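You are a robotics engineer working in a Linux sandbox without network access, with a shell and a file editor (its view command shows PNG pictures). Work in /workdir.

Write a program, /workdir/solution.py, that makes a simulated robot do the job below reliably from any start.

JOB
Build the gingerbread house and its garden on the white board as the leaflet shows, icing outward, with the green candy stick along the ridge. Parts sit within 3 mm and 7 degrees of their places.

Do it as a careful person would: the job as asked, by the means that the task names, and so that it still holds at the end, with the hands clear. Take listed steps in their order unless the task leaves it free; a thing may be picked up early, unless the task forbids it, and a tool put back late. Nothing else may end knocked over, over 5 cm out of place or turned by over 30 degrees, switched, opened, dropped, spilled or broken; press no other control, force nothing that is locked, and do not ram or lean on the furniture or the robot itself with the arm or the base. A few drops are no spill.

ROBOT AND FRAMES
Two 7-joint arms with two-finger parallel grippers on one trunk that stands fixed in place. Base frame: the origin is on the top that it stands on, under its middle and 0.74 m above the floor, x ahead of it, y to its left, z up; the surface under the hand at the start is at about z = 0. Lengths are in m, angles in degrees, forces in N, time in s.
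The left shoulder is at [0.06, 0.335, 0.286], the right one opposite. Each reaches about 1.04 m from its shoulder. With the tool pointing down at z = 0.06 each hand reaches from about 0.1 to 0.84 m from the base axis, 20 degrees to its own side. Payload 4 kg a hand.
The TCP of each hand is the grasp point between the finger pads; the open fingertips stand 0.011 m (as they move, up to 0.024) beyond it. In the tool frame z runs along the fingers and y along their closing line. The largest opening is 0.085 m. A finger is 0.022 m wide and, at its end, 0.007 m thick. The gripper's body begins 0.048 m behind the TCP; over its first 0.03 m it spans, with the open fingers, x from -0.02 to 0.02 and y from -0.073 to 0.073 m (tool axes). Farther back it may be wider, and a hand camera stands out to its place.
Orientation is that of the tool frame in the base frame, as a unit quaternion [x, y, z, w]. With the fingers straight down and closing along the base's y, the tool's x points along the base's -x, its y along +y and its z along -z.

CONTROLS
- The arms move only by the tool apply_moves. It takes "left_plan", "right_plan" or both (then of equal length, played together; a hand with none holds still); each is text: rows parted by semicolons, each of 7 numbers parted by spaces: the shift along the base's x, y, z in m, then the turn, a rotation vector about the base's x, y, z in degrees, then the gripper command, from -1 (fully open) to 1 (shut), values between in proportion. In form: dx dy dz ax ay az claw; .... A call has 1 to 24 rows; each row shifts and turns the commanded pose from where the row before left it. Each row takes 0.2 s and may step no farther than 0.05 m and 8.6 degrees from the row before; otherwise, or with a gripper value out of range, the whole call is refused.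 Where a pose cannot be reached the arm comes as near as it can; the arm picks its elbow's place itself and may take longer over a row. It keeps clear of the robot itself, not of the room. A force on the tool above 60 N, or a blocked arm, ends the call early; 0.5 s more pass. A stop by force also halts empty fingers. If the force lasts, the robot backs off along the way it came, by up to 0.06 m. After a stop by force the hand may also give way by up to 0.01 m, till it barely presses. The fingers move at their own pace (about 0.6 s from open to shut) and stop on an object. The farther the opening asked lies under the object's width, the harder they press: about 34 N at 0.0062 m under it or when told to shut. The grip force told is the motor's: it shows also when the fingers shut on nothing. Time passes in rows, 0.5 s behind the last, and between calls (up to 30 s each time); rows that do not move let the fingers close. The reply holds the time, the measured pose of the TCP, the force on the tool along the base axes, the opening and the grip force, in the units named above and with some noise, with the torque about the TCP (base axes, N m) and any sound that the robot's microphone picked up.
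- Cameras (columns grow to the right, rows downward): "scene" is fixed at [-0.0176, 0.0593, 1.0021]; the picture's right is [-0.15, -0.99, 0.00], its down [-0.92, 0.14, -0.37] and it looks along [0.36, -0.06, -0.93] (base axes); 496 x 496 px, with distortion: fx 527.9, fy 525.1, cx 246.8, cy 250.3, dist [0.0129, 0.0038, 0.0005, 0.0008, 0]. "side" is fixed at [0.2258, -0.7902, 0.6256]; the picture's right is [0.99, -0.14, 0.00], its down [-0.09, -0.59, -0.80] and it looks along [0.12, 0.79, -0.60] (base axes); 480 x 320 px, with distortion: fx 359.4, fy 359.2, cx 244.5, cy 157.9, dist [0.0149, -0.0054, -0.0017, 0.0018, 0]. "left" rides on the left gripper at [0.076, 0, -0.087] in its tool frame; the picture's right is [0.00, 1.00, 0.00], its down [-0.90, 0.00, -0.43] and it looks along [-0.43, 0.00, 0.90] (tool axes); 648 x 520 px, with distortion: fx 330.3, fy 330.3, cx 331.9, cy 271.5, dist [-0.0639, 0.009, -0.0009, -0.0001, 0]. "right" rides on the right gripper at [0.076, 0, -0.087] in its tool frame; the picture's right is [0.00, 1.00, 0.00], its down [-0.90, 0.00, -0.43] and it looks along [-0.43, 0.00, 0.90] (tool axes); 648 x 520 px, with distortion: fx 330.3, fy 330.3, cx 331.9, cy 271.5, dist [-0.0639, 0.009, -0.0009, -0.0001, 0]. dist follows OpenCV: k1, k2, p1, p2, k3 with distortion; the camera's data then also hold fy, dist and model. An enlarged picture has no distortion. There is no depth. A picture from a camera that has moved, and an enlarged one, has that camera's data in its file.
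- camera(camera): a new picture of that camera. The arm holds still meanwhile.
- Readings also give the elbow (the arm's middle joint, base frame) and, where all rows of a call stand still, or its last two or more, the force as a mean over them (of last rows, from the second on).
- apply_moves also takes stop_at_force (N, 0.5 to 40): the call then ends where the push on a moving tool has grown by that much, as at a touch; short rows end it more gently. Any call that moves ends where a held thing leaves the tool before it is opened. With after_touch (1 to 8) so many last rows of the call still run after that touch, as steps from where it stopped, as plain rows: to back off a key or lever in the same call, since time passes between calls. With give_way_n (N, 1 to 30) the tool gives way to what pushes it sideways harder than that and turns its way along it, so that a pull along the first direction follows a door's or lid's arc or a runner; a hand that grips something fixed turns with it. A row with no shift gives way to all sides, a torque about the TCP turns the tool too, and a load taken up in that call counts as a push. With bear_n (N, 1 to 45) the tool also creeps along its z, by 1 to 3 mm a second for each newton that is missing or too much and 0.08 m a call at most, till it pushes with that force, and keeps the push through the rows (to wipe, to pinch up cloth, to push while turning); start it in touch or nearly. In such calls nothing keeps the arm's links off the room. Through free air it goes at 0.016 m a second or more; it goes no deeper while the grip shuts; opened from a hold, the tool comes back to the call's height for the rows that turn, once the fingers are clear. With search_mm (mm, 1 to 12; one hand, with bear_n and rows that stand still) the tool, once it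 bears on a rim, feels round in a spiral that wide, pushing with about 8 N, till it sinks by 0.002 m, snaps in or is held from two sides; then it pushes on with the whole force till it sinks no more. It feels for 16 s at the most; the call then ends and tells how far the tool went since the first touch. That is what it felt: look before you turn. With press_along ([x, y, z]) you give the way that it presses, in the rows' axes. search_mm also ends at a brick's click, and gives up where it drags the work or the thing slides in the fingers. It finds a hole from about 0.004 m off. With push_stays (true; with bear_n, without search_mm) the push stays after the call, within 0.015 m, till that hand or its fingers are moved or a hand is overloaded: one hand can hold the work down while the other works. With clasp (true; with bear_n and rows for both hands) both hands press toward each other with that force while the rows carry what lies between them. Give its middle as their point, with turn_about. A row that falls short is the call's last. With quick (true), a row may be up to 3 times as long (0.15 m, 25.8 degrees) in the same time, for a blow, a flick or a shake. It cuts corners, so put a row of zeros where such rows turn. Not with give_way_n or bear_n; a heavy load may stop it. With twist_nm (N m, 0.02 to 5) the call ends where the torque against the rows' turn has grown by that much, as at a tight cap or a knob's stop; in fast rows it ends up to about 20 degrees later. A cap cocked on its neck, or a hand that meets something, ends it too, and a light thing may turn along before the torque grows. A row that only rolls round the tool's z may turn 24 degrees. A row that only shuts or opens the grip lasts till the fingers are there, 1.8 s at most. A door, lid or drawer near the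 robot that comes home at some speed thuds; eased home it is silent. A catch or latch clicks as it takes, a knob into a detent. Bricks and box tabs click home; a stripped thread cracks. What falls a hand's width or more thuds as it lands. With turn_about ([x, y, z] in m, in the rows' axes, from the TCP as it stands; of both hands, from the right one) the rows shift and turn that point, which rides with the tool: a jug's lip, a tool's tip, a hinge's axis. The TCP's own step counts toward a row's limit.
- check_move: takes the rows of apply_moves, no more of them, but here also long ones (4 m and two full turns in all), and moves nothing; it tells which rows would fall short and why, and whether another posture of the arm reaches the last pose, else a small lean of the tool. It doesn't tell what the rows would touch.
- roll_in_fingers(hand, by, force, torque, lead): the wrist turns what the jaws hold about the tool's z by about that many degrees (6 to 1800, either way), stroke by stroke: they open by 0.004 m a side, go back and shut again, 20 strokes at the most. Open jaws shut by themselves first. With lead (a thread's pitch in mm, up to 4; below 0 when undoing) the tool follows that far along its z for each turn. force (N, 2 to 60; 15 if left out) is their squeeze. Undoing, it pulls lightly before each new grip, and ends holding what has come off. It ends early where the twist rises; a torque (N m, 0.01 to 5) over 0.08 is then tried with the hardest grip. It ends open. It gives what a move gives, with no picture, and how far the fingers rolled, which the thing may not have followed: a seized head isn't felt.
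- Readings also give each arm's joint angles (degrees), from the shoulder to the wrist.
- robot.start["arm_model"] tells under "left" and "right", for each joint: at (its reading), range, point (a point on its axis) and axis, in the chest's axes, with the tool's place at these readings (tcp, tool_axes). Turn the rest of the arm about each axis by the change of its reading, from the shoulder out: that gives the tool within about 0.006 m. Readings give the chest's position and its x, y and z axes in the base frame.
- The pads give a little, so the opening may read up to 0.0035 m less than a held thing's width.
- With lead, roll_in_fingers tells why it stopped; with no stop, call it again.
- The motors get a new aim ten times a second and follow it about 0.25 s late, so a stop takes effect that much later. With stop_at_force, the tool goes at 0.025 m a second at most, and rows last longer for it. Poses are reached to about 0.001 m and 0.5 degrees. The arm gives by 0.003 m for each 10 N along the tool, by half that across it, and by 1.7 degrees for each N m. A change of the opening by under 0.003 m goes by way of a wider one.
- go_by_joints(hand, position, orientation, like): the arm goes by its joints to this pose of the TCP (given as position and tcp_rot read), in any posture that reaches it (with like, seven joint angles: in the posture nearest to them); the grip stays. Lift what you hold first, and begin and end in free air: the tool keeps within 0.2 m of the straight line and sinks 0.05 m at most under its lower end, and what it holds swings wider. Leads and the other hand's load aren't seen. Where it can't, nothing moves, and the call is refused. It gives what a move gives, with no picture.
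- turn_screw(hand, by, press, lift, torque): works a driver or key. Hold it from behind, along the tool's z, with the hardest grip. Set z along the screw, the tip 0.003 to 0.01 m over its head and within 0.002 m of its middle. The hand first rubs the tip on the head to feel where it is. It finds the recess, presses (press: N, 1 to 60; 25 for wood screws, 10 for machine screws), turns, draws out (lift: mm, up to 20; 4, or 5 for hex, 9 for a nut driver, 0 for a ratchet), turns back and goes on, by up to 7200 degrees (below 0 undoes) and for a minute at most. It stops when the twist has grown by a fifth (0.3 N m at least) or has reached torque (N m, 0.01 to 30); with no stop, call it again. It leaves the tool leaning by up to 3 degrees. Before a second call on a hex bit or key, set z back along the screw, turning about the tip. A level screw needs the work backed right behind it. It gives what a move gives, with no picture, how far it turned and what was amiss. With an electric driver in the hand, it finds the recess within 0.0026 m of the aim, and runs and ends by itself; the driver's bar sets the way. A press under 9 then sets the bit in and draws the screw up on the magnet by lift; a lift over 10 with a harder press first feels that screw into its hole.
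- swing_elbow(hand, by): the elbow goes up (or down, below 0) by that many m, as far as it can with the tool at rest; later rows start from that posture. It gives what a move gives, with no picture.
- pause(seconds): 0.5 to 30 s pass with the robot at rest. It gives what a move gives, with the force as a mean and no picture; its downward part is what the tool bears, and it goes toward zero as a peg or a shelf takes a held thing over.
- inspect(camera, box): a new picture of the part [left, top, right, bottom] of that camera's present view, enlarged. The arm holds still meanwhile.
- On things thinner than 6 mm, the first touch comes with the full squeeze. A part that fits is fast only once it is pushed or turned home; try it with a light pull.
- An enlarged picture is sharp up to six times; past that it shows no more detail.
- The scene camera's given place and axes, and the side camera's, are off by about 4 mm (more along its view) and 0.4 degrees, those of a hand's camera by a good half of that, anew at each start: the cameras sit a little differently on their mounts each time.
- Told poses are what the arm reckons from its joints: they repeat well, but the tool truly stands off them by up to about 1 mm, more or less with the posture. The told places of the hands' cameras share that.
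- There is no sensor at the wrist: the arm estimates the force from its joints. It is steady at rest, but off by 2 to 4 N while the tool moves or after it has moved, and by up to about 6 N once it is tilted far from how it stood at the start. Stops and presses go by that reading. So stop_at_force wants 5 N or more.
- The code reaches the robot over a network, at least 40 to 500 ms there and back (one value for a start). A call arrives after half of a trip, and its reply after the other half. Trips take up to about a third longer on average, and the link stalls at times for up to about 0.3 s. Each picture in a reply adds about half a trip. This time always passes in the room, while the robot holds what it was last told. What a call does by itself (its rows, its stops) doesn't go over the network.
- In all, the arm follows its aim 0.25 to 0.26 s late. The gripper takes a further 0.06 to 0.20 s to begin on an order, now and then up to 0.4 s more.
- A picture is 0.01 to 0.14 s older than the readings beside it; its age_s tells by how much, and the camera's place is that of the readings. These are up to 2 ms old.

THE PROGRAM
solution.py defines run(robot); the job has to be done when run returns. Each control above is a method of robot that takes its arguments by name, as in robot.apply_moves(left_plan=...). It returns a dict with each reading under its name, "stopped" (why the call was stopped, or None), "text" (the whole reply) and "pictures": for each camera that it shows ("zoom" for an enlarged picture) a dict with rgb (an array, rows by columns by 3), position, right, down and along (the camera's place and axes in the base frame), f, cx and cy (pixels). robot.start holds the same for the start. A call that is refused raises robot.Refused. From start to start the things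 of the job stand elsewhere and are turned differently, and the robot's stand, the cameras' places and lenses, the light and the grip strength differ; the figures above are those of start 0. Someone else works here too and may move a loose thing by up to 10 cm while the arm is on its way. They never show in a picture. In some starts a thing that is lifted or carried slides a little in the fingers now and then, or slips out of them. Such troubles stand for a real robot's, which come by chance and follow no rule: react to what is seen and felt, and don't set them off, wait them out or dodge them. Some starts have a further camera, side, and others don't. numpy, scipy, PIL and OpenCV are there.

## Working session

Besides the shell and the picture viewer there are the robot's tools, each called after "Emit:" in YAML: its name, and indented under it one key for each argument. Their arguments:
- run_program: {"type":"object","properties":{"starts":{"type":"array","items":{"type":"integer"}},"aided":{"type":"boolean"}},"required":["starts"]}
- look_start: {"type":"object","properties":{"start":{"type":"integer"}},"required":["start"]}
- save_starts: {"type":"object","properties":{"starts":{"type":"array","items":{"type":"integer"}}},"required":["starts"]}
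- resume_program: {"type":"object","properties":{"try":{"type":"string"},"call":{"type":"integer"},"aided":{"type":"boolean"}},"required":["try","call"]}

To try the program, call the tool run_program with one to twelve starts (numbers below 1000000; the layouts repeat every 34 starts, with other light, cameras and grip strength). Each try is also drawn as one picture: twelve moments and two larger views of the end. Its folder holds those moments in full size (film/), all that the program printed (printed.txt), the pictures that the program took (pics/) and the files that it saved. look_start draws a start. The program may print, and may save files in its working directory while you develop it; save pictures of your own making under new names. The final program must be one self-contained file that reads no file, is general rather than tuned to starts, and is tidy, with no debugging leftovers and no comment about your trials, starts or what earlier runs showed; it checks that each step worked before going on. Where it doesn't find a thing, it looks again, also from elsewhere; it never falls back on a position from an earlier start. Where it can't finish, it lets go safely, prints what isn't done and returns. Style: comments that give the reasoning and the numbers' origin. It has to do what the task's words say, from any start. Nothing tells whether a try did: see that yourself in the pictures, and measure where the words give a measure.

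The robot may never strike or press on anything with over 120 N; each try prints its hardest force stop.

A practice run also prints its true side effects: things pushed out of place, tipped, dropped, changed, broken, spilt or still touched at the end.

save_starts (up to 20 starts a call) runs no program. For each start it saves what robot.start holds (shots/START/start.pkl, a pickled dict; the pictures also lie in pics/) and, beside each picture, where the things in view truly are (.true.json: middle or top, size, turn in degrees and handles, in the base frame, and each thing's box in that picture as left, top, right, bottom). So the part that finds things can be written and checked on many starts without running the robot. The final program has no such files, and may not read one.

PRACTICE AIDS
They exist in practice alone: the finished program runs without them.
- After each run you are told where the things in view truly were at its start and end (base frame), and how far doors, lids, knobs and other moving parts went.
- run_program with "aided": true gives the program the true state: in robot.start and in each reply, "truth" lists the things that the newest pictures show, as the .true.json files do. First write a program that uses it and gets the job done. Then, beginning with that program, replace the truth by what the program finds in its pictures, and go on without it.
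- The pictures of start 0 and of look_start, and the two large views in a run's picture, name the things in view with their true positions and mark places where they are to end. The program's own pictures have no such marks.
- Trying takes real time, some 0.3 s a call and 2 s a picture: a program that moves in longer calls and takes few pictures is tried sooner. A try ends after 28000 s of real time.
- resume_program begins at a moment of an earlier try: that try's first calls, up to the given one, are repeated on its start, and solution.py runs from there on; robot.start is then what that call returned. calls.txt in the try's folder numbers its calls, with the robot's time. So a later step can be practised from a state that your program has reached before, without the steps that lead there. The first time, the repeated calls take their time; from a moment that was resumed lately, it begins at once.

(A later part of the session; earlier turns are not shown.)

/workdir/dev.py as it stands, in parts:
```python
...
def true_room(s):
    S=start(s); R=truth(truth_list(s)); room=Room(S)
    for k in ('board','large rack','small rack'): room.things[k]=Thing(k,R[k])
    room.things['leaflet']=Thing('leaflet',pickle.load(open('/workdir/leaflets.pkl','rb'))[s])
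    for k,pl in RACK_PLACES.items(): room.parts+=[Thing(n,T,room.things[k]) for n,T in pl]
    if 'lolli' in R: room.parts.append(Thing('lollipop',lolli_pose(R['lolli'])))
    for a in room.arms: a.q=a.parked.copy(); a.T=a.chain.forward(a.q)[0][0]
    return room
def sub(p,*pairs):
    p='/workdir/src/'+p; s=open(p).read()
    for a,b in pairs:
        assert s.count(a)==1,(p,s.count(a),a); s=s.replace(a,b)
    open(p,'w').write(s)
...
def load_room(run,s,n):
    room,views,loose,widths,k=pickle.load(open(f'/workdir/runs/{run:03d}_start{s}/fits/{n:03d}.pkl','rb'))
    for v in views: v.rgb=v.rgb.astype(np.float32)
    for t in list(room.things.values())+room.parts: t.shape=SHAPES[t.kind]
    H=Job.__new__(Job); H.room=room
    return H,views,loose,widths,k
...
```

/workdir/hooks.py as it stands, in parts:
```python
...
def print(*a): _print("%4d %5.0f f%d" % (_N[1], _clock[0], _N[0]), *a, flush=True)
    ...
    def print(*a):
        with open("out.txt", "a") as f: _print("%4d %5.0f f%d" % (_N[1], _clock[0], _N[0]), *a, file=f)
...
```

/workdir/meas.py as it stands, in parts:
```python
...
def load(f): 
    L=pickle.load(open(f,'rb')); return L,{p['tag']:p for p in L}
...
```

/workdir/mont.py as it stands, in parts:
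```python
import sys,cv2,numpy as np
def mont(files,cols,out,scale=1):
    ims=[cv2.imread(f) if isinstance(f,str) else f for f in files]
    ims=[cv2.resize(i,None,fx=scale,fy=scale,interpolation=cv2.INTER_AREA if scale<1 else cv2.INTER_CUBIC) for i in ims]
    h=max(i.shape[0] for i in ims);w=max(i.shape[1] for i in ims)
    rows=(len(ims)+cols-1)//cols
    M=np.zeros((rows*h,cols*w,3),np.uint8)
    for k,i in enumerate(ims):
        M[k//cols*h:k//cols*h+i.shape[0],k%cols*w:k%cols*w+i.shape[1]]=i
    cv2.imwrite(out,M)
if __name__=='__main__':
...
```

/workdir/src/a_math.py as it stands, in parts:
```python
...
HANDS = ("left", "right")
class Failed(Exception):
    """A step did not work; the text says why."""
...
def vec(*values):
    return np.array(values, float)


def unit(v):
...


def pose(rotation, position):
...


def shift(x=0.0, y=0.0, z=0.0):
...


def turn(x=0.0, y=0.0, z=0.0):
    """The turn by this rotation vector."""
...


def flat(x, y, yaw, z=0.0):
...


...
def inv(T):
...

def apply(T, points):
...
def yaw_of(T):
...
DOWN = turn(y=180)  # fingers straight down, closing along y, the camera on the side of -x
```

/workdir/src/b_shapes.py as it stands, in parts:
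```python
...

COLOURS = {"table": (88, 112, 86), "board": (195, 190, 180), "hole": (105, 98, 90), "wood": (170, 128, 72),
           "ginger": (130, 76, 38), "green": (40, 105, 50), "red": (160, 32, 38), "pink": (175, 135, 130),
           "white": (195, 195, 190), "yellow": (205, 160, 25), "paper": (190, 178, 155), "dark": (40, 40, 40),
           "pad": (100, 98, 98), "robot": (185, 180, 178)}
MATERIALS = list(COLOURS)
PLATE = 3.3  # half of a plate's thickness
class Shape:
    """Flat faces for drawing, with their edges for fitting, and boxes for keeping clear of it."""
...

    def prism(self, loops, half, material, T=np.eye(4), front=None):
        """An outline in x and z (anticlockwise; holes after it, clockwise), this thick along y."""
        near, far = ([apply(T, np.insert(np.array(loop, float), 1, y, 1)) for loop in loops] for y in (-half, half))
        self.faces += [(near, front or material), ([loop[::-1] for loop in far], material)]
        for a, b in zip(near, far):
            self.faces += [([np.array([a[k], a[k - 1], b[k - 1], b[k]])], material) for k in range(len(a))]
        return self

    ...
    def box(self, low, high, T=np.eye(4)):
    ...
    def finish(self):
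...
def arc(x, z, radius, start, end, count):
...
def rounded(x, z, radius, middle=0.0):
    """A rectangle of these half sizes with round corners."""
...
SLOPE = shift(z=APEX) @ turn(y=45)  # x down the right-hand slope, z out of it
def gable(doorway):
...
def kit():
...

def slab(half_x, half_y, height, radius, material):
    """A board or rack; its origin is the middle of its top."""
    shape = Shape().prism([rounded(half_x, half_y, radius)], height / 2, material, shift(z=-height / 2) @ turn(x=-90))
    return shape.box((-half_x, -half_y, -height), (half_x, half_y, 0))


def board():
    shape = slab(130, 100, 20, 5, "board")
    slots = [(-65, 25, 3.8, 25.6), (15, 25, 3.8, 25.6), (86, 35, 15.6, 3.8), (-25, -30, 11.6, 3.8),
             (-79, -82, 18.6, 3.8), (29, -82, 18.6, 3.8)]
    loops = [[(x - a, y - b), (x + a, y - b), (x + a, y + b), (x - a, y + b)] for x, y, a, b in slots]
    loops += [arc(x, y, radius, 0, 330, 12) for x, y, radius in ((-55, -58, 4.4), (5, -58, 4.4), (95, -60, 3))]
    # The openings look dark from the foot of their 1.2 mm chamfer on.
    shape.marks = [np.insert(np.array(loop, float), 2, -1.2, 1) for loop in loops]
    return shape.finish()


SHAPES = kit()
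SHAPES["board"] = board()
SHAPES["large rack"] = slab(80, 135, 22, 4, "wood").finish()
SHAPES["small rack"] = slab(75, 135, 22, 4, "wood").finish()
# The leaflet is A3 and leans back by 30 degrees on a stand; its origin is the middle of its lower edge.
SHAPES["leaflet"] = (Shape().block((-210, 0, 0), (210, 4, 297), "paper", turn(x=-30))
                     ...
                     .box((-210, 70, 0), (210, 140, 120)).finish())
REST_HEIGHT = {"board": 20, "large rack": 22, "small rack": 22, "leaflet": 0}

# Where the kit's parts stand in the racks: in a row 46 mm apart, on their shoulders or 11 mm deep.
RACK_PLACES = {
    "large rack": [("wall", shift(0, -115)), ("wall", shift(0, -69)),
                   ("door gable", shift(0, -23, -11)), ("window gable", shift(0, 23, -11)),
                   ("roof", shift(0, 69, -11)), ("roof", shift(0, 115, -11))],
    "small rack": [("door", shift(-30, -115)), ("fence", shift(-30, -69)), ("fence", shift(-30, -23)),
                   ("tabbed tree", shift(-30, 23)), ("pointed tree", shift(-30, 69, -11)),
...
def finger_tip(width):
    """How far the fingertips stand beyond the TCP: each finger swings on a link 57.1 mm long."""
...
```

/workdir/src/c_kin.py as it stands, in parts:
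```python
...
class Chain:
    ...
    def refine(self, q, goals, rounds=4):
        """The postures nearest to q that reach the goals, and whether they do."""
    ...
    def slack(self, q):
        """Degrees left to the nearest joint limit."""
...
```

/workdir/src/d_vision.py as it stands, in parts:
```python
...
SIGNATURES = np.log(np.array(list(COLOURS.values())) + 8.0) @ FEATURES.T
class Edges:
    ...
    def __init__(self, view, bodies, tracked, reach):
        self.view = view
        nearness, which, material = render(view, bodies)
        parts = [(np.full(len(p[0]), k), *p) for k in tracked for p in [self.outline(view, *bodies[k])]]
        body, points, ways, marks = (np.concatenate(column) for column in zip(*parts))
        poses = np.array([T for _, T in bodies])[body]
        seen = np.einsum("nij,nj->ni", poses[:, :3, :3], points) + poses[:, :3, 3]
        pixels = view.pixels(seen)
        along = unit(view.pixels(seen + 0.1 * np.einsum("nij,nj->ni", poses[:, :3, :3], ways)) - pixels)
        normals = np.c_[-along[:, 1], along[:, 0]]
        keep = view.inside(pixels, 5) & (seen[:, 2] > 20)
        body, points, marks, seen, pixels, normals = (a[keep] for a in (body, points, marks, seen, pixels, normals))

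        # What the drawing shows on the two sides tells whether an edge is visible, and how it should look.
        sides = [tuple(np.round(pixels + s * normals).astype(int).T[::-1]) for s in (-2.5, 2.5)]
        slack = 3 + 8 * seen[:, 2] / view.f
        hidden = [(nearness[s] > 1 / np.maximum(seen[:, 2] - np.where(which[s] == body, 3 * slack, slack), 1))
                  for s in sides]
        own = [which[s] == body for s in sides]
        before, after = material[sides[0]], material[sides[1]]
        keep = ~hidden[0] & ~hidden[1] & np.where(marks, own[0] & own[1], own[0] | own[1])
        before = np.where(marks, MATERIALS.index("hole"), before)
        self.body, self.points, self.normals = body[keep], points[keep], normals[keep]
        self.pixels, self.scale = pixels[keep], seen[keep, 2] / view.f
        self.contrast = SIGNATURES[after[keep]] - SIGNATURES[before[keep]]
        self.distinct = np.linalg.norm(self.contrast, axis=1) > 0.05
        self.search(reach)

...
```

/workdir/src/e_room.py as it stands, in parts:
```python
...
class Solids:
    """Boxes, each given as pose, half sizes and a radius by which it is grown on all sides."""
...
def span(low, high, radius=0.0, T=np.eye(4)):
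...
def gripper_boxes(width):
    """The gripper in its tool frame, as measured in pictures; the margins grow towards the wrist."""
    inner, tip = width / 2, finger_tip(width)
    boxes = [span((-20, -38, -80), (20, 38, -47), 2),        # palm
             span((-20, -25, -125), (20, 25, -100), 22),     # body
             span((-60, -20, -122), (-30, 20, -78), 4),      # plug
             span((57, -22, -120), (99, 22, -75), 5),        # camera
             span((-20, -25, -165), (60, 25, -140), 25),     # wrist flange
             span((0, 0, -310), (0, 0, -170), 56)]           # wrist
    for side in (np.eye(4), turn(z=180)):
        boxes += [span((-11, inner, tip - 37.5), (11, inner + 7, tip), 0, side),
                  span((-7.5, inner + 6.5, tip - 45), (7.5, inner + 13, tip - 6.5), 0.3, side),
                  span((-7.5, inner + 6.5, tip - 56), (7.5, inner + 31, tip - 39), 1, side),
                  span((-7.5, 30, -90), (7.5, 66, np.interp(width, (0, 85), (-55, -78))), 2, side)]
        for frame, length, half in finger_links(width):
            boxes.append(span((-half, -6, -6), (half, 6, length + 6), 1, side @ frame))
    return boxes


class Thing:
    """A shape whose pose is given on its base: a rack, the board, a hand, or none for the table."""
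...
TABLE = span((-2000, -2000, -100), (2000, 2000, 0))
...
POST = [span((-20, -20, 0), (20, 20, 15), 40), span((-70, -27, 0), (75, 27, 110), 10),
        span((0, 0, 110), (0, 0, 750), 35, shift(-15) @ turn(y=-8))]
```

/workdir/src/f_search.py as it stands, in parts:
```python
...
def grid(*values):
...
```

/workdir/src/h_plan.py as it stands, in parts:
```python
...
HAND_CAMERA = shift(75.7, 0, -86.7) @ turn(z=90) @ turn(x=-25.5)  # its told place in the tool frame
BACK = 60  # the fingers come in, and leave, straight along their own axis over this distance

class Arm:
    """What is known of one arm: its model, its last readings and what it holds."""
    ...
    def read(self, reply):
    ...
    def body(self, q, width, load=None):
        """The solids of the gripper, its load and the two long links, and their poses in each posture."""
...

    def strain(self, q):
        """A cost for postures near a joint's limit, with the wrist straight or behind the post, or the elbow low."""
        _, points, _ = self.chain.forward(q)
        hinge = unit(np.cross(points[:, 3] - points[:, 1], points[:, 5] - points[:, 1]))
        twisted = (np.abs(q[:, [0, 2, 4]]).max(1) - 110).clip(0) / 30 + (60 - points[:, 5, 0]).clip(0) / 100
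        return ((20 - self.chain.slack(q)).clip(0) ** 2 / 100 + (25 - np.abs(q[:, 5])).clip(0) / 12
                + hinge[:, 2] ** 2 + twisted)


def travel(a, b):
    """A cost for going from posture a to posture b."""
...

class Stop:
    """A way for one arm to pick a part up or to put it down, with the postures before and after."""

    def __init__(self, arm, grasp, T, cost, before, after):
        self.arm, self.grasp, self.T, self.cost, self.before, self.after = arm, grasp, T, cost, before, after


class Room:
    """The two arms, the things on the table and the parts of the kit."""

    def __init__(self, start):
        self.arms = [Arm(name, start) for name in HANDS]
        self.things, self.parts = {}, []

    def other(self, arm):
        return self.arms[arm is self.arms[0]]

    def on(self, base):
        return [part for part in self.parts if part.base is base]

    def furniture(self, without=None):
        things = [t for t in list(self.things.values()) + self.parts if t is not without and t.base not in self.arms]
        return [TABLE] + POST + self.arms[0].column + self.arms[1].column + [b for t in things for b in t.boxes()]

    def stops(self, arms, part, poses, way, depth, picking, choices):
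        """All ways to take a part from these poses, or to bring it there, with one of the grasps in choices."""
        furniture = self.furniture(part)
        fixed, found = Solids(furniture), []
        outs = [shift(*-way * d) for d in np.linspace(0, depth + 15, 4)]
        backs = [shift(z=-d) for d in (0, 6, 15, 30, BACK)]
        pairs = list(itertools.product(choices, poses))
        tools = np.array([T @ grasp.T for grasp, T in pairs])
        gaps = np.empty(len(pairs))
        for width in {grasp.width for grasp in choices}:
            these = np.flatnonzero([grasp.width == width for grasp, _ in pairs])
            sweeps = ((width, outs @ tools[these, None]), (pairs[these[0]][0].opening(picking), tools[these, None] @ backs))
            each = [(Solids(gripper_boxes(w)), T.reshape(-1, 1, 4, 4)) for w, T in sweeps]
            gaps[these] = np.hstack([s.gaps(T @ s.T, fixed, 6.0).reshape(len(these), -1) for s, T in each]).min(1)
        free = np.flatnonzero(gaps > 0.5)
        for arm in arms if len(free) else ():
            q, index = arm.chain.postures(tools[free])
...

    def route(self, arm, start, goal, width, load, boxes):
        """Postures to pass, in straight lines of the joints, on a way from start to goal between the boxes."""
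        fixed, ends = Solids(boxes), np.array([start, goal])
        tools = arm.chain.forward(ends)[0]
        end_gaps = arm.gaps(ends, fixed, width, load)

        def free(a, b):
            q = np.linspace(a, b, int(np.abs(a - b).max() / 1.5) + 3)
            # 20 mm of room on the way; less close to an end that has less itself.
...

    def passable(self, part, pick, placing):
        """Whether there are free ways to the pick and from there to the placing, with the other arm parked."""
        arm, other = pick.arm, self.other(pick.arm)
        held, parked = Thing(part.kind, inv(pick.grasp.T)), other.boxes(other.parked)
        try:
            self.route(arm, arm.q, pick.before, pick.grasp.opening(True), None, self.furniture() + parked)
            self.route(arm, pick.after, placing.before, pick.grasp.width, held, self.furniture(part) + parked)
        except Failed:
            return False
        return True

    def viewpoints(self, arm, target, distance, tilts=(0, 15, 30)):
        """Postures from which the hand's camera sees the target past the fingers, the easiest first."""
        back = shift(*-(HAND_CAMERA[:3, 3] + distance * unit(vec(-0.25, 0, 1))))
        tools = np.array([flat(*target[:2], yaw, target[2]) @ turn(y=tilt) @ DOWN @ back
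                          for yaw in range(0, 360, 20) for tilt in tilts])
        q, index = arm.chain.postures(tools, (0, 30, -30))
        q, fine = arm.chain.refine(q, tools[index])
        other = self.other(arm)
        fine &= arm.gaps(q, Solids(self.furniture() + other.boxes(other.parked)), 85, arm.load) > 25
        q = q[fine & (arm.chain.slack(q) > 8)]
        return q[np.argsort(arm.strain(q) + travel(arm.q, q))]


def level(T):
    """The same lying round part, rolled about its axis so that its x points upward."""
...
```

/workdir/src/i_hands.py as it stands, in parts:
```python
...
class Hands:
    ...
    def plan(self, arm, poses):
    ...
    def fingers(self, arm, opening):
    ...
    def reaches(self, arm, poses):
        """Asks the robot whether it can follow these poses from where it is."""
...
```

View /workdir/v/a.png

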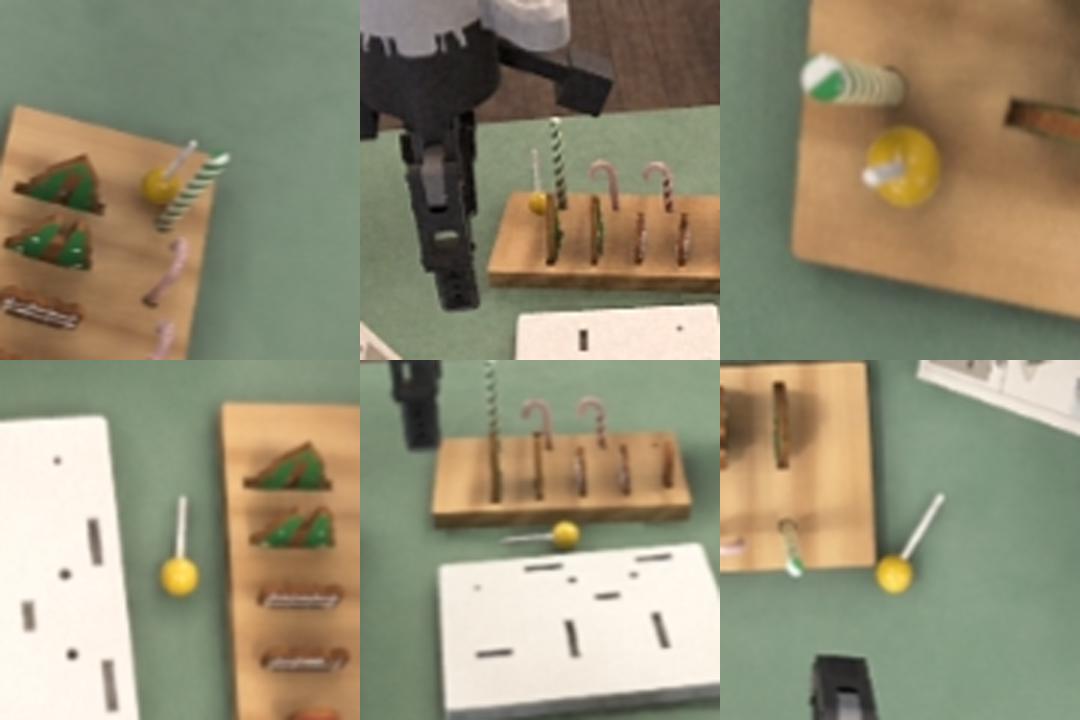

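```bash
cd /workdir && python - <<'E'
from dev import *
sub('b_shapes.py',
('''"board": (195, 190, 180), "hole": (105, 98, 90), "wood": (170, 128, 72),
           "ginger": (130, 76, 38), "green": (40, 105, 50), "red": (160, 32, 38), "pink": (175, 135, 130),
           "white": (195, 195, 190), "yellow": (205, 160, 25), "paper": (190, 178, 155), "dark": (40, 40, 40),
           "pad": (100, 98, 98), "robot": (185, 180, 178)}''',
'''"board": (195, 190, 180), "wood": (170, 128, 72), "ginger": (130, 76, 38),
           "pink": (175, 135, 130), "white": (195, 195, 190), "yellow": (205, 160, 25), "paper": (190, 178, 155),
           "dark": (40, 40, 40), "pad": (100, 98, 98)}'''),
('''    def prism(self, loops, half, material, T=np.eye(4), front=None):''','''    def prism(self, loops, half, material, T=np.eye(4)):'''),
('''[(near, front or material),''','''[(near, material),'''),
('''def slab(half_x, half_y, height, radius, material):
    """A board or rack; its origin is the middle of its top."""
    shape = Shape().prism([rounded(half_x, half_y, radius)], height / 2, material, shift(z=-height / 2) @ turn(x=-90))
    return shape.box((-half_x, -half_y, -height), (half_x, half_y, 0))


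def board():
    shape = slab(130, 100, 20, 5, "board")
    slots = [(-65, 25, 3.8, 25.6), (15, 25, 3.8, 25.6), (86, 35, 15.6, 3.8), (-25, -30, 11.6, 3.8),
             (-79, -82, 18.6, 3.8), (29, -82, 18.6, 3.8)]
    loops = [[(x - a, y - b), (x + a, y - b), (x + a, y + b), (x - a, y + b)] for x, y, a, b in slots]
    loops += [arc(x, y, radius, 0, 330, 12) for x, y, radius in ((-55, -58, 4.4), (5, -58, 4.4), (95, -60, 3))]
    # The openings look dark from the foot of their 1.2 mm chamfer on.
    shape.marks = [np.insert(np.array(loop, float), 2, -1.2, 1) for loop in loops]
    return shape.finish()


SHAPES = kit()
SHAPES["board"] = board()
SHAPES["large rack"] = slab(80, 135, 22, 4, "wood").finish()
SHAPES["small rack"] = slab(75, 135, 22, 4, "wood").finish()
''','''# The openings in the board and the racks. Slots: middle, yaw and half length. Holes: middle and radius.
SLOTS = {"board": [(-65, 25, 90, 25.6), (15, 25, 90, 25.6), (86, 35, 0, 15.6), (-25, -30, 0, 11.6),
                   (-79, -82, 0, 18.6), (29, -82, 0, 18.6)],
         "large rack": [(0, 46 * k - 115, 0, half) for k, half in enumerate((25.6, 25.6, 56.6, 56.6, 68.6, 68.6))],
         "small rack": [(-30, 46 * k - 115, 0, half) for k, half in enumerate((11.6, 18.6, 18.6, 15.6, 31.6))]}
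HOLES = {"board": [(-55, -58, 4.4), (5, -58, 4.4), (95, -60, 3)], "large rack": [],
         "small rack": [(45, -110, 3), (45, -50, 4.4), (45, 10, 4.4), (45, 70, 6)]}
REST_HEIGHT = {"board": 20, "large rack": 22, "small rack": 22, "leaflet": 0}


def slab(kind, half_x, half_y, radius, material):
    """The board or a rack; its origin is the middle of its top."""
    height = REST_HEIGHT[kind]
    shape = Shape().prism([rounded(half_x, half_y, radius)], height / 2, material, shift(z=-height / 2) @ turn(x=-90))
    # The openings look dark from the foot of their 1.2 mm chamfer on.
    shape.marks = [apply(flat(x, y, yaw, -1.2), vec((-1, -1, 0), (1, -1, 0), (1, 1, 0), (-1, 1, 0)) * (half, 3.8, 0))
                   for x, y, yaw, half in SLOTS[kind]]
    shape.marks += [np.insert(np.array(arc(x, y, r, 0, 330, 12)), 2, -1.2, 1) for x, y, r in HOLES[kind]]
    return shape.box((-half_x, -half_y, -height), (half_x, half_y, 0)).finish()


SHAPES = kit()
SHAPES["board"] = slab("board", 130, 100, 5, "board")
SHAPES["large rack"] = slab("large rack", 80, 135, 4, "wood")
SHAPES["small rack"] = slab("small rack", 75, 135, 4, "wood")
'''),
('''REST_HEIGHT = {"board": 20, "large rack": 22, "small rack": 22, "leaflet": 0}

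# Where''','''
# Where'''))
sub('d_vision.py',
('''        before = np.where(marks, MATERIALS.index("hole"), before)
''',''),
('''        self.contrast = SIGNATURES[after[keep]] - SIGNATURES[before[keep]]
''','''        # An opening is darker than what surrounds it, in the same hue.
        self.contrast = np.where(marks[:, None], (0, 0, 0.25), SIGNATURES[after] - SIGNATURES[before])[keep]
'''))
sub('e_room.py',
('''        boxes += [span((-11, inner, tip - 37.5), (11, inner + 7, tip), 0, side),
''','''        boxes += [span((-11, inner, tip - 37.5), (11, inner + 7, tip - 3), 0, side),
                  span((-8.5, inner, tip - 3), (8.5, inner + 7, tip), 0, side),
'''))
E
cat > src/g_kit.py <<'E'
# ---------------------------------------------------------------- where the parts go, and how they can be held

class Seat:
    """A place for a part on a base (None: the table): its poses there (more than one if it is symmetric),
    for how many mm it is guided on its way in, that way, and how far over its place it is let go."""

    def __init__(self, name, kind, poses, depth, way=(0, 0, -1), drop=0.0, base="board"):
        self.name, self.kind, self.poses, self.depth = name, kind, poses, depth
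        self.way, self.drop, self.base = vec(*way), drop, base


def spun(T, count):
    return [T @ turn(z=360 * k / count) for k in range(count)]


HOUSE = shift(-25, 25)  # the middle of the house on the board
HOLE_DEPTH = 15
HOVER = 22  # a part is lined up this far before the point where its seat begins to guide it


def roof_seat(name, yaw):
    # The lugs are centred 54 mm down the slope, and the holes 36.7 mm over the roof's lower edge.
    slope = HOUSE @ turn(z=yaw) @ SLOPE
    lying = pose(vec((0, 0, -1), (1, 0, 0), (0, -1, 0)), (54 + 36.7, 0, PLATE))
    return Seat(name, "roof", [slope @ lying], 10, -slope[:3, 2])


# The stick lies in the groove between the roofs' upper edges, where there is no room for the fingers.
RIDGE = [HOUSE @ flat(0, 0, yaw, 111.5) @ turn(y=-90) @ shift(z=-65) for yaw in (90, -90)]

# The leaflet's steps in their order, in the board's frame; the front of the house looks along -y.
STEPS = [
    [Seat("left wall", "wall", [flat(-65, 25, -90)], 10), Seat("right wall", "wall", [flat(15, 25, 90)], 10)],
    [Seat("window gable", "window gable", [flat(-25, 70, 180)], 59),
     Seat("door gable", "door gable", [flat(-25, -20, 0)], 59)],
    [Seat("door", "door", [flat(-25, -30, 0)], 10)],
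    [Seat("tabbed tree half", "tabbed tree", spun(shift(86, 35), 2), 10)],
    [Seat("pointed tree half", "pointed tree", spun(flat(86, 35, 90), 2), 62)],
    [roof_seat("left roof", 180), roof_seat("right roof", 0)],
    [Seat("candy stick", "stick", RIDGE, 2, drop=4.5)],
    [Seat("left fence", "fence", spun(shift(-79, -82), 2), 10),
     Seat("right fence", "fence", spun(shift(29, -82), 2), 10)],
    [Seat("left cane", "cane", [flat(-55, -58, 180, -HOLE_DEPTH)], HOLE_DEPTH),
     Seat("right cane", "cane", [flat(5, -58, 0, -HOLE_DEPTH)], HOLE_DEPTH),
     Seat("lollipop", "lollipop", spun(shift(95, -60, -HOLE_DEPTH), 12), HOLE_DEPTH)],
]

ROUND = ("stick", "lollipop")  # their turn about their own axis means nothing
# How the candy lies on a level surface; the lollipop rests on its head and the end of its stick.
LYING = {"stick": shift(65, 0, 5.5) @ turn(y=-90), "lollipop": shift(40, 0, 2.5) @ turn(y=-81)}


def rack_seats(kind):
    """The slots and holes of the racks in which a part of this kind can stand."""
    corners, seats = SHAPES[kind].corners, []
    bottom = corners[:, 2].min()
    foot = np.abs(corners[corners[:, 2] < bottom + 5, 0]).max()
    for base in RACK_PLACES:
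        if kind in ROUND + ("cane",):
            seats += [Seat("a hole of the rack", kind, spun(shift(x, y, -18), 8), 18, base=base)
                      for x, y, radius in HOLES[base] if 0 < radius - foot < 1]
        else:
            seats += [Seat("a slot of the rack", kind, spun(shift(x, y, 0 if bottom < -5 else -11), 2), 11, base=base)
                      for x, y, _, half in SLOTS[base] if half > foot]
    return seats


class Grasp:
    """The tool's pose in a part's frame, the part's width there, and how much less it is liked than the best."""

    def __init__(self, T, width, cost):
        self.T, self.width, self.cost = T, width, cost

    def opening(self, picking):
        return min(self.width + (11 if picking else 6), 85)


def grasps(middle, closing, angle, width, cost, beyond=10):
    """Fingers closing along the part's x or y, leaning by angle from its z, with their tips this far
    beyond middle. The camera can be on either side."""
    lean = turn(y=angle) if closing == "y" else turn(x=angle) @ turn(z=90)
    T = shift(*middle) @ lean @ DOWN @ shift(z=beyond - finger_tip(width))
    return [Grasp(T @ turn(z=yaw), width, cost) for yaw in (0, 180)]


def fan(middle, closing, angles, width, cost=0.0, beyond=10):
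    """Upright is best: the arm reaches that most easily, and the pads then square the part's weight."""
    return [g for a in angles for g in grasps(middle, closing, a, width, cost + abs(a) / 50, beyond)]


def kit_grasps():
    leans, thick = (0, 15, -15, 30, -30, 45, -45, 60, -60), 2 * PLATE
    gables = fan((0, 0, 85), "y", leans, thick)
    for side in (1, -1):
        gables += fan((15 * side, 0, 72), "y", (30 * side, 45 * side, 60 * side), thick, 0.2)
    # The second roof can only be held where it overhangs a gable, with the lower finger clear of the first roof.
    roofs = fan((0, 0, 76), "y", leans, thick)
    for side, x, z, angle in itertools.product((1, -1), (58, 61), (45, 55, 65), (30, 40, 50, 60, 75)):
        roofs += grasps((side * x, 0, z), "y", side * angle, thick, 0.2 + angle / 50 + (x - 58) / 10 + (65 - z) / 100, 0)
    # No finger fits between the door and its gable, so the door goes in held by its two side edges.
    doors = fan((0, 0, 33), "y", leans, thick)
    for angle, z in itertools.product((12, 20, 30, 45), (14, 20)):
        # The pads' nearest corners end 2.2 mm before the gable.
        doors += grasps((0, 4.5 - 11 * np.cos(np.radians(angle)), z), "x", angle, 32, abs(angle - 20) / 50 + z / 100, 0)
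    # The fingers must not reach the roofs beside the stick: their lowest corner is 5 mm under its axis.
    sticks = []
    for angle in (35, 45, 55, 70, 90):
        c, s = np.cos(np.radians(angle)), np.sin(np.radians(angle))
        sticks += grasps((0, 0, 78), "y", angle, 11, abs(angle - 50) / 40, (5 - 11 * c) / s)
    # The pads square a lollipop's stick, while its head can pivot between them. They stay 1 mm from the head,
    # and 1.5 mm over the table that it lies on.
    lollipops = fan((0, 0, 67), "y", (30, 45, 60, 75, 90, 120, 135, 150), 26, 1.5, 5)
    for angle, z, beyond in ((45, 31, 1), (52, 35, 2), (60, 38, 3), (68, 40, 4.5), (80, 41, 6), (120, 35, 6), (150, 20, 6)):
        lollipops += grasps((0, 0, z), "y", angle, 5, abs(angle - 60) / 30, beyond)
    return {
        # Off its middle, a wall leaves room for the knuckles beside the peak of the gable behind it.
        "wall": [g for x in (0, 26, -26) for g in fan((x, 0, 49), "y", leans, thick, abs(x) / 80)],
        "door gable": gables, "window gable": gables, "roof": roofs, "door": doors,
        "stick": sticks, "lollipop": lollipops,
        "fence": fan((0, 0, 22), "y", leans, thick) + fan((0, 0, 22), "x", (20, -20, 35, -35), 56, 1.0, 8),
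        "tabbed tree": fan((0, 0, 48), "y", leans, thick),
        # The fingers come down onto the other half, which is 62 mm high.
        "pointed tree": (fan((0, 0, 64), "y", (0,), thick, 0, 0) + fan((0, 0, 65.5), "y", (15, -15), thick, 0.2, 0)
                         + fan((0, 0, 67.5), "y", (30, -30), thick, 0.4, 0)),
        # Held across its hook's flat side, a cane is squared; held across its width, it can turn.
        "cane": (fan((11, 0, 71), "y", leans, 8) + fan((0, 0, 55), "y", (-45, -60, -75), 8)
                 + fan((12.5, 0, 64), "x", (15, -15, 30, -30, 45, -45), 31, 2.5, 8)),
    }


GRASPS = kit_grasps()
E
python - <<'E'
s=open('/workdir/src/h_plan.py').read()
a=s.index('class Stop:'); b=s.index('    def route(self')
new='''class Stop:
    """One arm at one pose T of a part, with its postures before and after. There it takes the part,
    leaves it at a seat, or offers it to the other arm."""

    def __init__(self, task, arm, grasp, T, cost, before, after, seat=None):
        self.task, self.arm, self.grasp, self.T, self.seat = task, arm, grasp, T, seat
        self.cost, self.before, self.after = cost, before, after


def joined(picks, plans):
    """Puts each pick before the best of the plans that begin with the same arm and grasp.

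    A plan is a cost and a list of stops. The result is sorted, the cheapest first.
    """
    groups, found = {}, []
    for cost, stops in plans:
        groups.setdefault((stops[0].arm, stops[0].grasp), []).append((cost, stops[0].before, stops))
    groups = {key: [np.array(column) for column in list(zip(*group))[:2]] + [group] for key, group in groups.items()}
    for pick in picks:
        if (pick.arm, pick.grasp) in groups:
            costs, befores, group = groups[pick.arm, pick.grasp]
            costs = costs + travel(pick.after, befores) + pick.cost + pick.grasp.cost + travel(pick.arm.q, pick.before)
            found.append((costs.min(), [pick] + group[costs.argmin()][2]))
    return sorted(found, key=lambda plan: plan[0])


class Room:
    """The two arms, the things on the table and the parts of the kit."""

    def __init__(self, start):
        self.arms = [Arm(name, start) for name in HANDS]
        self.things, self.parts = {}, []

    def other(self, arm):
        return self.arms[arm is self.arms[0]]

    def on(self, base):
        return [part for part in self.parts if part.base is base]

    def furniture(self, *without):
        things = [t for t in list(self.things.values()) + self.parts if t not in without and t.base not in self.arms]
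        return [TABLE] + POST + self.arms[0].column + self.arms[1].column + [b for t in things for b in t.boxes()]

    def frame(self, seat):
        return self.things[seat.base].T if seat.base else np.eye(4)

    def stops(self, arms, part, poses, depth, choices, seat=None):
        """All ways to take a part from these poses, or to bring it to a seat there, with one of these grasps."""
        fixed, found = Solids(self.furniture(part)), []
        way = self.frame(seat)[:3, :3] @ seat.way if seat else vec(0, 0, -1)
        outs = [shift(*-way * d) for d in np.linspace(0, depth + HOVER, 4)]
        backs = [shift(z=-d) for d in (0, 6, 15, 30, BACK)]
        pairs = list(itertools.product(choices, poses))
        tools = np.array([T @ grasp.T for grasp, T in pairs])
        gaps = np.empty(len(pairs))
        for width in {grasp.width for grasp in choices}:
            these = np.flatnonzero([grasp.width == width for grasp, _ in pairs])
            opening = pairs[these[0]][0].opening(not seat)
            # The open fingers end where the shut ones will, and come back as they shut.
            sweeps = ((width, outs @ tools[these, None]), (opening, tools[these, None] @ backs))
            each = [(Solids(gripper_boxes(w)), T.reshape(-1, 1, 4, 4)) for w, T in sweeps]
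            gaps[these] = np.hstack([s.gaps(T @ s.T, fixed, 6.0).reshape(len(these), -1) for s, T in each]).min(1)
        free = np.flatnonzero(gaps > 0.5)
        for arm in arms if len(free) else ():
            q, index = arm.easiest(tools[free], 3)
            index = free[index]
            (out, fine_out), (back, fine_back) = (arm.chain.refine(q, T, 5) for T in
                                                  (outs[-1] @ tools[index], tools[index] @ backs[-1]))
            ends = (back, q, out)
            costs = np.max([arm.strain(e) for e in ends], 0) + (4 - gaps[index]).clip(0) ** 2 / 8
            fine = fine_out & fine_back & (np.min([arm.chain.slack(e) for e in ends], 0) > 5) & (costs < 5)
            # The gripper was tried above; here it is the links' turn, and the other arm's.
            others = Solids(self.other(arm).boxes(self.other(arm).parked))
            for e in ends:
                if fine.any():
                    solids, frames = arm.body(e[fine], 20)
                    links = Solids(list(zip(solids.T, solids.half, solids.radius))[-2:])
                    fine[fine] = np.minimum(links.gaps(frames[:, -2:], fixed), solids.gaps(frames, others)) > 0
            task, before, after = ("leave", out, back) if seat else ("take", back, out)
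            found += [Stop(task, arm, *pairs[index[k]], costs[k], before[k], after[k], seat) for k in np.flatnonzero(fine)]
        return found

    def picks(self, part, T, choices):
        poses = [T]
        if part.kind in ROUND:
            poses = spun(T, 12) if abs(T[2, 2]) > 0.7 else [level(T) @ turn(z=roll) for roll in (0, 20, -20)]
        # Far enough up to be out of any slot or hole.
        depth = np.clip(REST_HEIGHT["large rack"] - apply(T, part.shape.corners)[:, 2].min(), 0, 18)
        return self.stops(self.arms, part, poses, depth + 3, choices)

    def placings(self, part, seat, poses, choices):
        """Plans that consist of leaving the held part at the seat."""
        poses = [self.frame(seat) @ shift(*-seat.drop * seat.way) @ T for T in poses]
        return [(stop.cost, [stop]) for stop in self.stops(self.arms, part, poses, seat.depth, choices, seat)]

    def spare_seats(self, part):
        """Where a part can wait to be taken anew: in a rack, or, if it is round, on a free spot of the table."""
        seats = rack_seats(part.kind)
        if part.kind in ROUND:
            spots = np.array([shift(x, y, 0) for x, y, _ in grid(range(150, 520, 40), range(-520, 521, 40), [0])])
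            room = Solids([span((0, 0, 0), (0, 0, 100))]).gaps(spots @ shift(z=50), Solids(self.furniture(part)[1:]), 150.0)
            for side in (1, -1):
                spot = spots[np.argmax(room - np.linalg.norm(spots[:, :2, 3] - (300, 200 * side), axis=1) / 4)]
                seats.append(Seat("the table", part.kind, [T @ LYING[part.kind] for T in spun(spot, 8)], 0, drop=2, base=None))
        own = Solids(part.boxes(np.eye(4)))
        for seat in seats:
            others = Solids(self.furniture(part, self.things.get(seat.base))[1:])
            seat.poses = [T for T in seat.poses if own.gaps(self.frame(seat) @ T @ own.T, others)[0] > 8]
        return [seat for seat in seats if seat.poses]

    def regrasps(self, part, plans, choices):
        """Plans that leave the held part at a spare seat, from where one of the given plans takes it on."""
        found, needed = [], list({stops[0].grasp: None for _, stops in plans})
        for seat in self.spare_seats(part) if plans else ():
            for T in seat.poses[:1] if part.kind in ROUND and seat.base else seat.poses:
                for rest, stops in joined(self.picks(part, self.frame(seat) @ T, needed), plans)[:1]:
                    poses = seat.poses if part.kind in ROUND and seat.base else [T]
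                    found += [(cost + rest + 1, first + stops) for cost, first in self.placings(part, seat, poses, choices)]
        return found

    def handovers(self, part, giver, grasp, plans):
        """Plans in which the other hand takes the part out of this one, in free air before the robot."""
        taker, found = self.other(giver), []
        plans = [plan for plan in plans if plan[1][0].arm is taker]
        best = {}
        for cost, stops in plans:
            best[stops[0].grasp] = min(best.get(stops[0].grasp, np.inf), cost + stops[0].grasp.cost)
        giving = Solids([(grasp.T @ T, half, radius) for T, half, radius in gripper_boxes(grasp.opening(False))])
        fixed = Solids(self.furniture(part))
        for second in sorted(best, key=best.get):
            taking = Solids(gripper_boxes(second.opening(True)))
            ways = np.array([second.T @ shift(z=-d) for d in (0, 20, BACK)])
            if taking.gaps(ways[:, None] @ taking.T, giving).min() < HANDS_APART:
                continue
            # Each wrist is on its own arm's side; the pair can still turn about the line between the two.
            across = unit(second.T[:3, 2] - grasp.T[:3, 2]) * np.sign(giver.chain.shoulder[1])
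            ahead = unit(np.cross(across, vec(0.3, 0.5, 0.8)))
            pair = inv(pose(np.c_[ahead, across, np.cross(ahead, across)], part.shape.middle))
            poses = np.array([flat(x, 0, yaw, 320) @ turn(y=pitch) @ pair
                              for x, yaw, pitch in grid((300, 400), (0, 30, -30), range(0, 360, 30))])
            (gives, i), (takes, j) = giver.easiest(poses @ grasp.T, 1), taker.easiest(poses @ second.T, 1)
            both, i, j = np.intersect1d(i, j, return_indices=True)
            gives, takes, poses = gives[i], takes[j], poses[both]
            backs, fine = taker.chain.refine(takes, poses @ ways[-1], 5)
            costs = giver.strain(gives) + np.maximum(taker.strain(takes), taker.strain(backs)) + 1
            for k in np.argsort(costs)[:6]:
                solids, frames = giver.body(gives[k], grasp.width)
                obstacles = Solids(self.furniture(part) + list(zip(frames[0], solids.half, solids.radius)))
                if (fine[k] and solids.gaps(frames, fixed)[0] > 25
                        and taker.gaps(np.array([takes[k], backs[k]]), obstacles, second.width).min() > HANDS_APART):
                    offer = Stop("offer", giver, grasp, poses[k], 0, gives[k], gives[k])
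                    take = Stop("take", taker, second, poses[k], costs[k], backs[k], takes[k])
                    found += [(cost, [offer] + stops) for cost, stops in joined([take], plans)]
                    break
            if len(found) == 3:
                break
        return found

    def plans(self, part, seat):
        """Ever longer plans that bring the part to the seat, as lists with the cheapest first."""
        choices = GRASPS[part.kind]
        if part.base in self.arms:
            arm, held = part.base, Grasp(inv(part.local), part.base.held_width, 0)
            starts, first = [Stop("hold", arm, held, part.T, 0, arm.q, arm.q)], [held]
        else:
            starts = self.picks(part, part.T, choices)
            first = list({stop.grasp: None for stop in starts})
        if not starts:
            return
        yield joined(starts, self.placings(part, seat, seat.poses, first))
        ends = self.placings(part, seat, seat.poses, choices)
        yield joined(starts, self.regrasps(part, ends, first))
        ends += self.regrasps(part, ends, choices)
        best = {(s.arm, s.grasp): None for s in sorted(starts, key=lambda s: s.cost + s.grasp.cost)}
        yield joined(starts, [plan for arm, grasp in list(best)[:6] for plan in self.handovers(part, arm, grasp, ends)])
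        yield joined(starts, self.regrasps(part, ends, first))

    def passable(self, part, stops):
        """Whether there are free ways from each stop to the next."""
        postures, offer = {arm: arm.q for arm in self.arms}, None
        for stop in stops:
            arm, other = stop.arm, self.other(stop.arm)
            boxes = self.furniture(part) + other.boxes(offer.after if offer else other.parked)
            try:
                if stop.task == "take":
                    self.route(arm, postures[arm], stop.before, stop.grasp.opening(True), None, boxes + part.boxes(stop.T))
                elif stop.task != "hold":
                    self.route(arm, postures[arm], stop.before, stop.grasp.width, Thing(part.kind, inv(stop.grasp.T)), boxes)
            except Failed:
                return False
            postures, offer = {arm: stop.after, other: other.parked}, stop if stop.task == "offer" else None
        return True

    def choose(self, parts, seat):
        """The best plan for filling the seat with one of these parts: its cost, the part and the stops.

        A longer plan is only looked for while the shorter ones are awkward.
        """
        options, searches = [], [(part, self.plans(part, seat)) for part in parts]
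        for limit in (4, 7, 10, np.inf):
            options += [(cost, part, stops) for part, search in searches for cost, stops in next(search, [])[:5]]
            options.sort(key=lambda option: option[0])
            while options and options[0][0] < limit:
                if self.passable(*options[0][1:]):
                    return options[0]
                options.pop(0)
        raise Failed("no arm can take it to its place")

'''
s=s[:a]+new+s[b:]
a=s.index('    def passable(self, part, pick'); b=s.index('    def viewpoints')
s=s[:a]+s[b:]
s=s.replace('''    def strain(self, q):''','''    def easiest(self, tools, count):
        """Up to count postures for each of the tool poses, with the number of the pose that each reaches."""
        q, index = self.chain.postures(tools)
        order = np.lexsort((self.strain(q), index))
        order = order[np.arange(len(order)) - np.searchsorted(index[order], index[order]) < count]
        q, fine = self.chain.refine(q[order], tools[index[order]])
        fine &= self.chain.slack(q) > 5
        return q[fine], index[order][fine]

    def strain(self, q):''')
s=s.replace('''BACK = 60 ''','''HANDS_APART = 12
BACK = 60 ''')
open('/workdir/src/h_plan.py','w').write(s)
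E
python - <<'E'
from dev import *
LF=pickle.load(open('leaflets.pkl','rb'))
LF[11]=load_room(13,11,20)[0].room.things['leaflet'].T
print(glob.glob('runs/008_start16/fits/*')[:3]); print(open('runs/008_start16/out.txt').read()[:400])
print(LF[16][:2,3],yaw_of(LF[16]), LF[11][:2,3],yaw_of(LF[11]))
LF[6]=flat(520,60,-90); LF[17]=flat(530,-80,-90)
pickle.dump(LF,open('leaflets.pkl','wb'))
E
cat > t6.py <<'E'
from dev import *
def desc(st):
    g=st.grasp; z=g.T[:3,2]; return st.task[0]+st.arm.name[0].upper()+('x' if abs(g.T[0,1])>.5 else 'y')+'%d'%round(np.degrees(np.arccos(-z[2])))+('h' if g.width==26 else '')
def virtual(room,part,seat,stops):
    part.local=seat.poses[0]; part.base=room.things['board']
    for a in room.arms: a.q=a.parked.copy()
    stops[-1].arm.q=stops[-1].after
if __name__=='__main__':
  for s in map(int,sys.argv[1:]) if len(sys.argv)>1 else range(34):
    room=true_room(s); board=room.things['board']; line=f'{s}:'; t=time.time()
    for step_ in STEPS:
        for seat in step_:
            ps=[p for p in room.parts if p.kind==seat.kind and p.base is not board]
            if not ps: line+=' none'; continue
            t1=time.time()
            try:
                c,part,stops=room.choose(ps,seat)
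                line+=f' [{seat.name}:{c:.1f} '+','.join(desc(x) for x in stops)+' %.0fs]'%(time.time()-t1) if c>3.5 or len(stops)>2 else ' .'
                virtual(room,part,seat,stops)
            except Failed as e:
                line+=f' !!{seat.name}(%.0fs)'%(time.time()-t1); ps[0].local=seat.poses[0]; ps[0].base=board
    print(line,'%.0fs'%(time.time()-t),flush=True)
E
export OMP_NUM_THREADS=1 OPENBLAS_NUM_THREADS=1; (timeout 550 python t6.py 0 2 5 > o1.txt 2>&1 &  timeout 550 python t6.py 8 9 11 > o2.txt 2>&1; wait); cat o1.txt o2.txt
```

```text
[]
0: . . . . . . . . . . . . . [right cane:4.5 tLy0,lLy0,tLx15,lLx15 1s] [lollipop:6.5 tRy90h,lRy90h,tLy60,lLy60 1s] 4s
2: . . . . . . . . !!right roof(0s) . . . . [right cane:4.7 tLy0,lLy0,tLx15,lLx15 1s] . 4s
5: . . . . [door:3.8 tLy15,lLy15,tLx20,lLx20 1s] . . . [right roof:4.0 tRy0,lRy0,tRy40,lRy40 2s] . . . [left cane:3.7 tLx30,lLx30 0s] [right cane:5.5 tRy0,lRy0,tLx30,lLx30 1s] !!lollipop(0s) 5s
8: . . . . [door:4.2 tLy0,lLy0,tLx20,lLx20 1s] . . . [right roof:3.8 tRy40,lRy40 0s] . . . . [right cane:4.4 tRx15,lRx15 1s] [lollipop:6.6 tLy60h,lLy60h 17s] 20s
9: . . . . [door:4.0 tLx12,lLx12 1s] . . . !!right roof(0s) . . . [left cane:3.5 tRx30,lRx30 0s] [right cane:4.8 tLx15,lLx15 1s] . 4s
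11: . . . . [door:5.0 tLy15,lLy15,tLx12,lLx12 1s] . . . [right roof:3.8 tLy0,oLy0,tRy50,lRy50 1s] . !!left fence(0s) . [left cane:4.1 tLx15,lLx15 1s] [right cane:3.8 tRx45,lRx45 0s] [lollipop:6.4 tRy120h,lRy120h,tRy60,lRy60 2s] 6sTraceback (most recent call last):
  File "<stdin>", line 4, in <module>
FileNotFoundError: [Errno 2] No such file or directory: 'runs/008_start16/out.txt'
```

```bash
cd /workdir && export OMP_NUM_THREADS=1 OPENBLAS_NUM_THREADS=1; python - <<'E'
from dev import *
LF=pickle.load(open('leaflets.pkl','rb'))
LF[11]=load_room(13,11,20)[0].room.things['leaflet'].T
print(LF[16][:2,3],yaw_of(LF[16]), LF[11][:2,3],yaw_of(LF[11]))
LF[6]=flat(520,60,-90); LF[17]=flat(530,-80,-90)
pickle.dump(LF,open('leaflets.pkl','wb'))
E
(timeout 550 python t6.py $(seq 0 16) > o1.txt 2>&1 &  timeout 550 python t6.py $(seq 17 33) > o2.txt 2>&1; wait); cat o1.txt o2.txt | sed 's/ \.//g'
```

```text
[ -90.88 -151.75] 88.30053523628992 [480.4  -23.18] -87.31356990301653
0: [right cane:4.5 tLy0,lLy0,tLx15,lLx15 1s] [lollipop:6.5 tRy90h,lRy90h,tLy60,lLy60 1s] 5s
1: [door:3.7 tLy15,lLy15,tLx20,lLx20 1s] [right roof:3.5 tRy0,lRy0,tRy50,lRy50 1s] [left cane:3.9 tLx15,lLx15 0s] [right cane:3.6 tRx15,lRx15 0s] 4s
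2: !!right roof(0s) [right cane:4.7 tLy0,lLy0,tLx15,lLx15 1s] 4s
3: [right cane:3.5 tLx15,lLx15 0s] 3s
4: [door:6.8 tRy45,lRy45,tRx20,lRx20 1s] [right roof:3.7 tRy0,lRy0,tRy50,lRy50 1s] [right fence:3.7 tLy30,lLy30 0s] [right cane:5.2 tRx15,lRx15 1s] 4s
5: [door:3.8 tLy15,lLy15,tLx20,lLx20 1s] [right roof:4.0 tRy0,lRy0,tRy40,lRy40 1s] [left cane:3.7 tLx30,lLx30 0s] [right cane:5.5 tRy0,lRy0,tLx30,lLx30 1s] !!lollipop(0s) 5s
6: [door:3.8 tLy0,lLy0,tRx30,lRx30 1s] [left cane:3.5 tRx15,lRx15 0s] [right cane:5.3 tLy0,lLy0,tRx15,lRx15 1s] 4s
7: [door:3.0 tRy15,lRy15,tLx20,lLx20 1s] [right roof:4.1 tRy40,lRy40 2s] [left cane:3.5 tRx15,lRx15 0s] [right cane:8.6 tLy30,lLy30,tLx30,lLx30 1s] 6s
8: [door:4.2 tLy0,lLy0,tLx20,lLx20 1s] [right roof:3.8 tRy40,lRy40 0s] [right cane:4.4 tRx15,lRx15 1s] [lollipop:6.6 tLy60h,lLy60h 17s] 21s
9: [door:4.0 tLx12,lLx12 1s] !!right roof(0s) [left cane:3.5 tRx30,lRx30 0s] [right cane:4.8 tLx15,lLx15 1s] 3s
10: [left cane:3.8 tLx15,lLx15 0s] [right cane:5.5 tLy0,lLy0,tLx15,lLx15 1s] 4s
11: [door:5.0 tLy15,lLy15,tLx12,lLx12 1s] [right roof:3.8 tLy0,oLy0,tRy50,lRy50 1s] !!left fence(0s) [left cane:4.1 tLx15,lLx15 1s] [right cane:3.8 tRx45,lRx45 0s] [lollipop:8.1 tRy90h,lRy90h,tRy45,lRy45 3s] 7s
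12: [door:3.4 tLy0,lLy0,tLx20,lLx20 0s] [right roof:5.1 tLy0,lLy0,tLy75,lLy75 1s] [right cane:4.6 tLy0,lLy0,tLx15,lLx15 1s] 7s
13: [door:4.9 tRy30,lRy30,tLx20,lLx20 1s] [left cane:4.6 tLx45,lLx45 1s] [right cane:3.6 tRx15,lRx15 0s] [lollipop:5.8 tRy30h,lRy30h 1s] 5s
14: [door:3.5 tLy0,lLy0,tLx20,lLx20 1s] [right cane:5.0 tLy0,lLy0,tLx15,lLx15 1s] 4s
15: [door:3.9 tLy0,lLy0,tLx20,lLx20 1s] [right cane:5.1 tRx15,lRx15 1s] 4s
16: [right cane:5.0 tRy15,lRy15,tRx15,lRx15 1s] 4s
17: [door:5.6 tLy30,lLy30,tLx20,lLx20 1s] [right roof:4.3 tRy0,lRy0,tLy75,lLy75 0s] [right cane:5.4 tRx15,lRx15 1s] [lollipop:4.3 tRy45,lRy45 1s] 6s
18: !!door(0s) [right roof:6.8 tRy0,lRy0,tRy60,lRy60 2s] [right cane:3.7 tRx30,lRx30 0s] 4s
19: [door:3.9 tLy15,lLy15,tLx20,lLx20 1s] [left cane:3.6 tLx15,lLx15 0s] [right cane:6.4 tRx15,lRx15 1s] [lollipop:5.3 tRy75h,lRy75h 1s] 6s
20: [door:3.5 tLy15,lLy15,tLx20,lLx20 1s] [right cane:4.4 tRx15,lRx15 1s] 3s
21: [door:3.4 tLy30,lLy30,tRx20,lRx20 1s] [left cane:3.8 tLx15,lLx15 0s] [right cane:3.9 tRx30,lRx30 0s] [lollipop:4.6 tLy75h,lLy75h 2s] 4s
22: [door:4.4 tLy30,lLy30,tRx20,lRx20 1s] [right roof:4.1 tRy0,lRy0,tLy50,lLy50 0s] [left cane:4.0 tLx15,lLx15 0s] [right cane:4.0 tRx30,lRx30 0s] 3s
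23: [door:3.3 tLy0,lLy0,tLx30,lLx30 0s] [right roof:3.7 tLy40,lLy40 0s] [left cane:3.7 tRx30,lRx30 0s] [right cane:5.2 tLy0,lLy0,tRx15,lRx15 1s] !!lollipop(0s) 3s
24: [door:4.5 tRy30,lRy30,tLx20,lLx20 1s] [right fence:4.8 tRy30,lRy30 1s] [left cane:5.0 tLx45,lLx45 2s] !!right cane(1s) 7s
25: [door:7.9 tRy45,lRy45,tRx12,lRx12,tLx30,lLx30 3s] !!right roof(0s) [left cane:3.9 tLx15,lLx15 0s] [right cane:8.5 tRx30,lRx30,tLx15,lLx15 1s] 6s
26: [door:3.5 tRy45,lRy45,tRx20,lRx20 1s] [right roof:4.6 tLy0,lLy0,tRy40,lRy40 1s] [left cane:3.6 tLx15,lLx15 0s] [right cane:4.7 tRx15,lRx15 1s] [lollipop:6.3 tRy120,oRy120,tLy30h,lLy30h 3s] 8s
27: [door:4.3 tLy30,lLy30,tLx20,lLx20 1s] [left cane:4.1 tLx15,lLx15 1s] [right cane:3.6 tRx15,lRx15 0s] [lollipop:4.3 tRy80,lRy80,tRy60,lRy60 1s] 5s
28: [door:6.1 tRy45,lRy45,tRx20,lRx20 1s] [left cane:3.9 tLx30,lLx30 0s] [right cane:8.0 tRy0,lRy0,tLx30,lLx30 1s] 5s
29: [door:3.4 tLy0,lLy0,tLx20,lLx20 1s] [right roof:6.8 tLy0,oLy0,tRy75,lRy75 1s] [left cane:3.6 tLx15,lLx15 0s] [right cane:4.8 tLy0,lLy0,tRx15,lRx15 1s] 5s
30: [right roof:3.8 tLy40,lLy40 0s] [left cane:3.6 tLx15,lLx15 0s] [right cane:4.9 tLy0,lLy0,tLx15,lLx15 1s] 6s
31: [door:3.4 tLy0,lLy0,tLx20,lLx20 1s] [right roof:3.7 tLy40,lLy40 0s] !!left fence(0s) [left cane:4.4 tLx15,lLx15 1s] [right cane:4.6 tRx15,lRx15 1s] 5s
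32: 3s
33: [right cane:4.9 tRy15,lRy15,tRx15,lRx15 1s] [lollipop:5.8 tLy75h,lLy75h 2s] 6s
```

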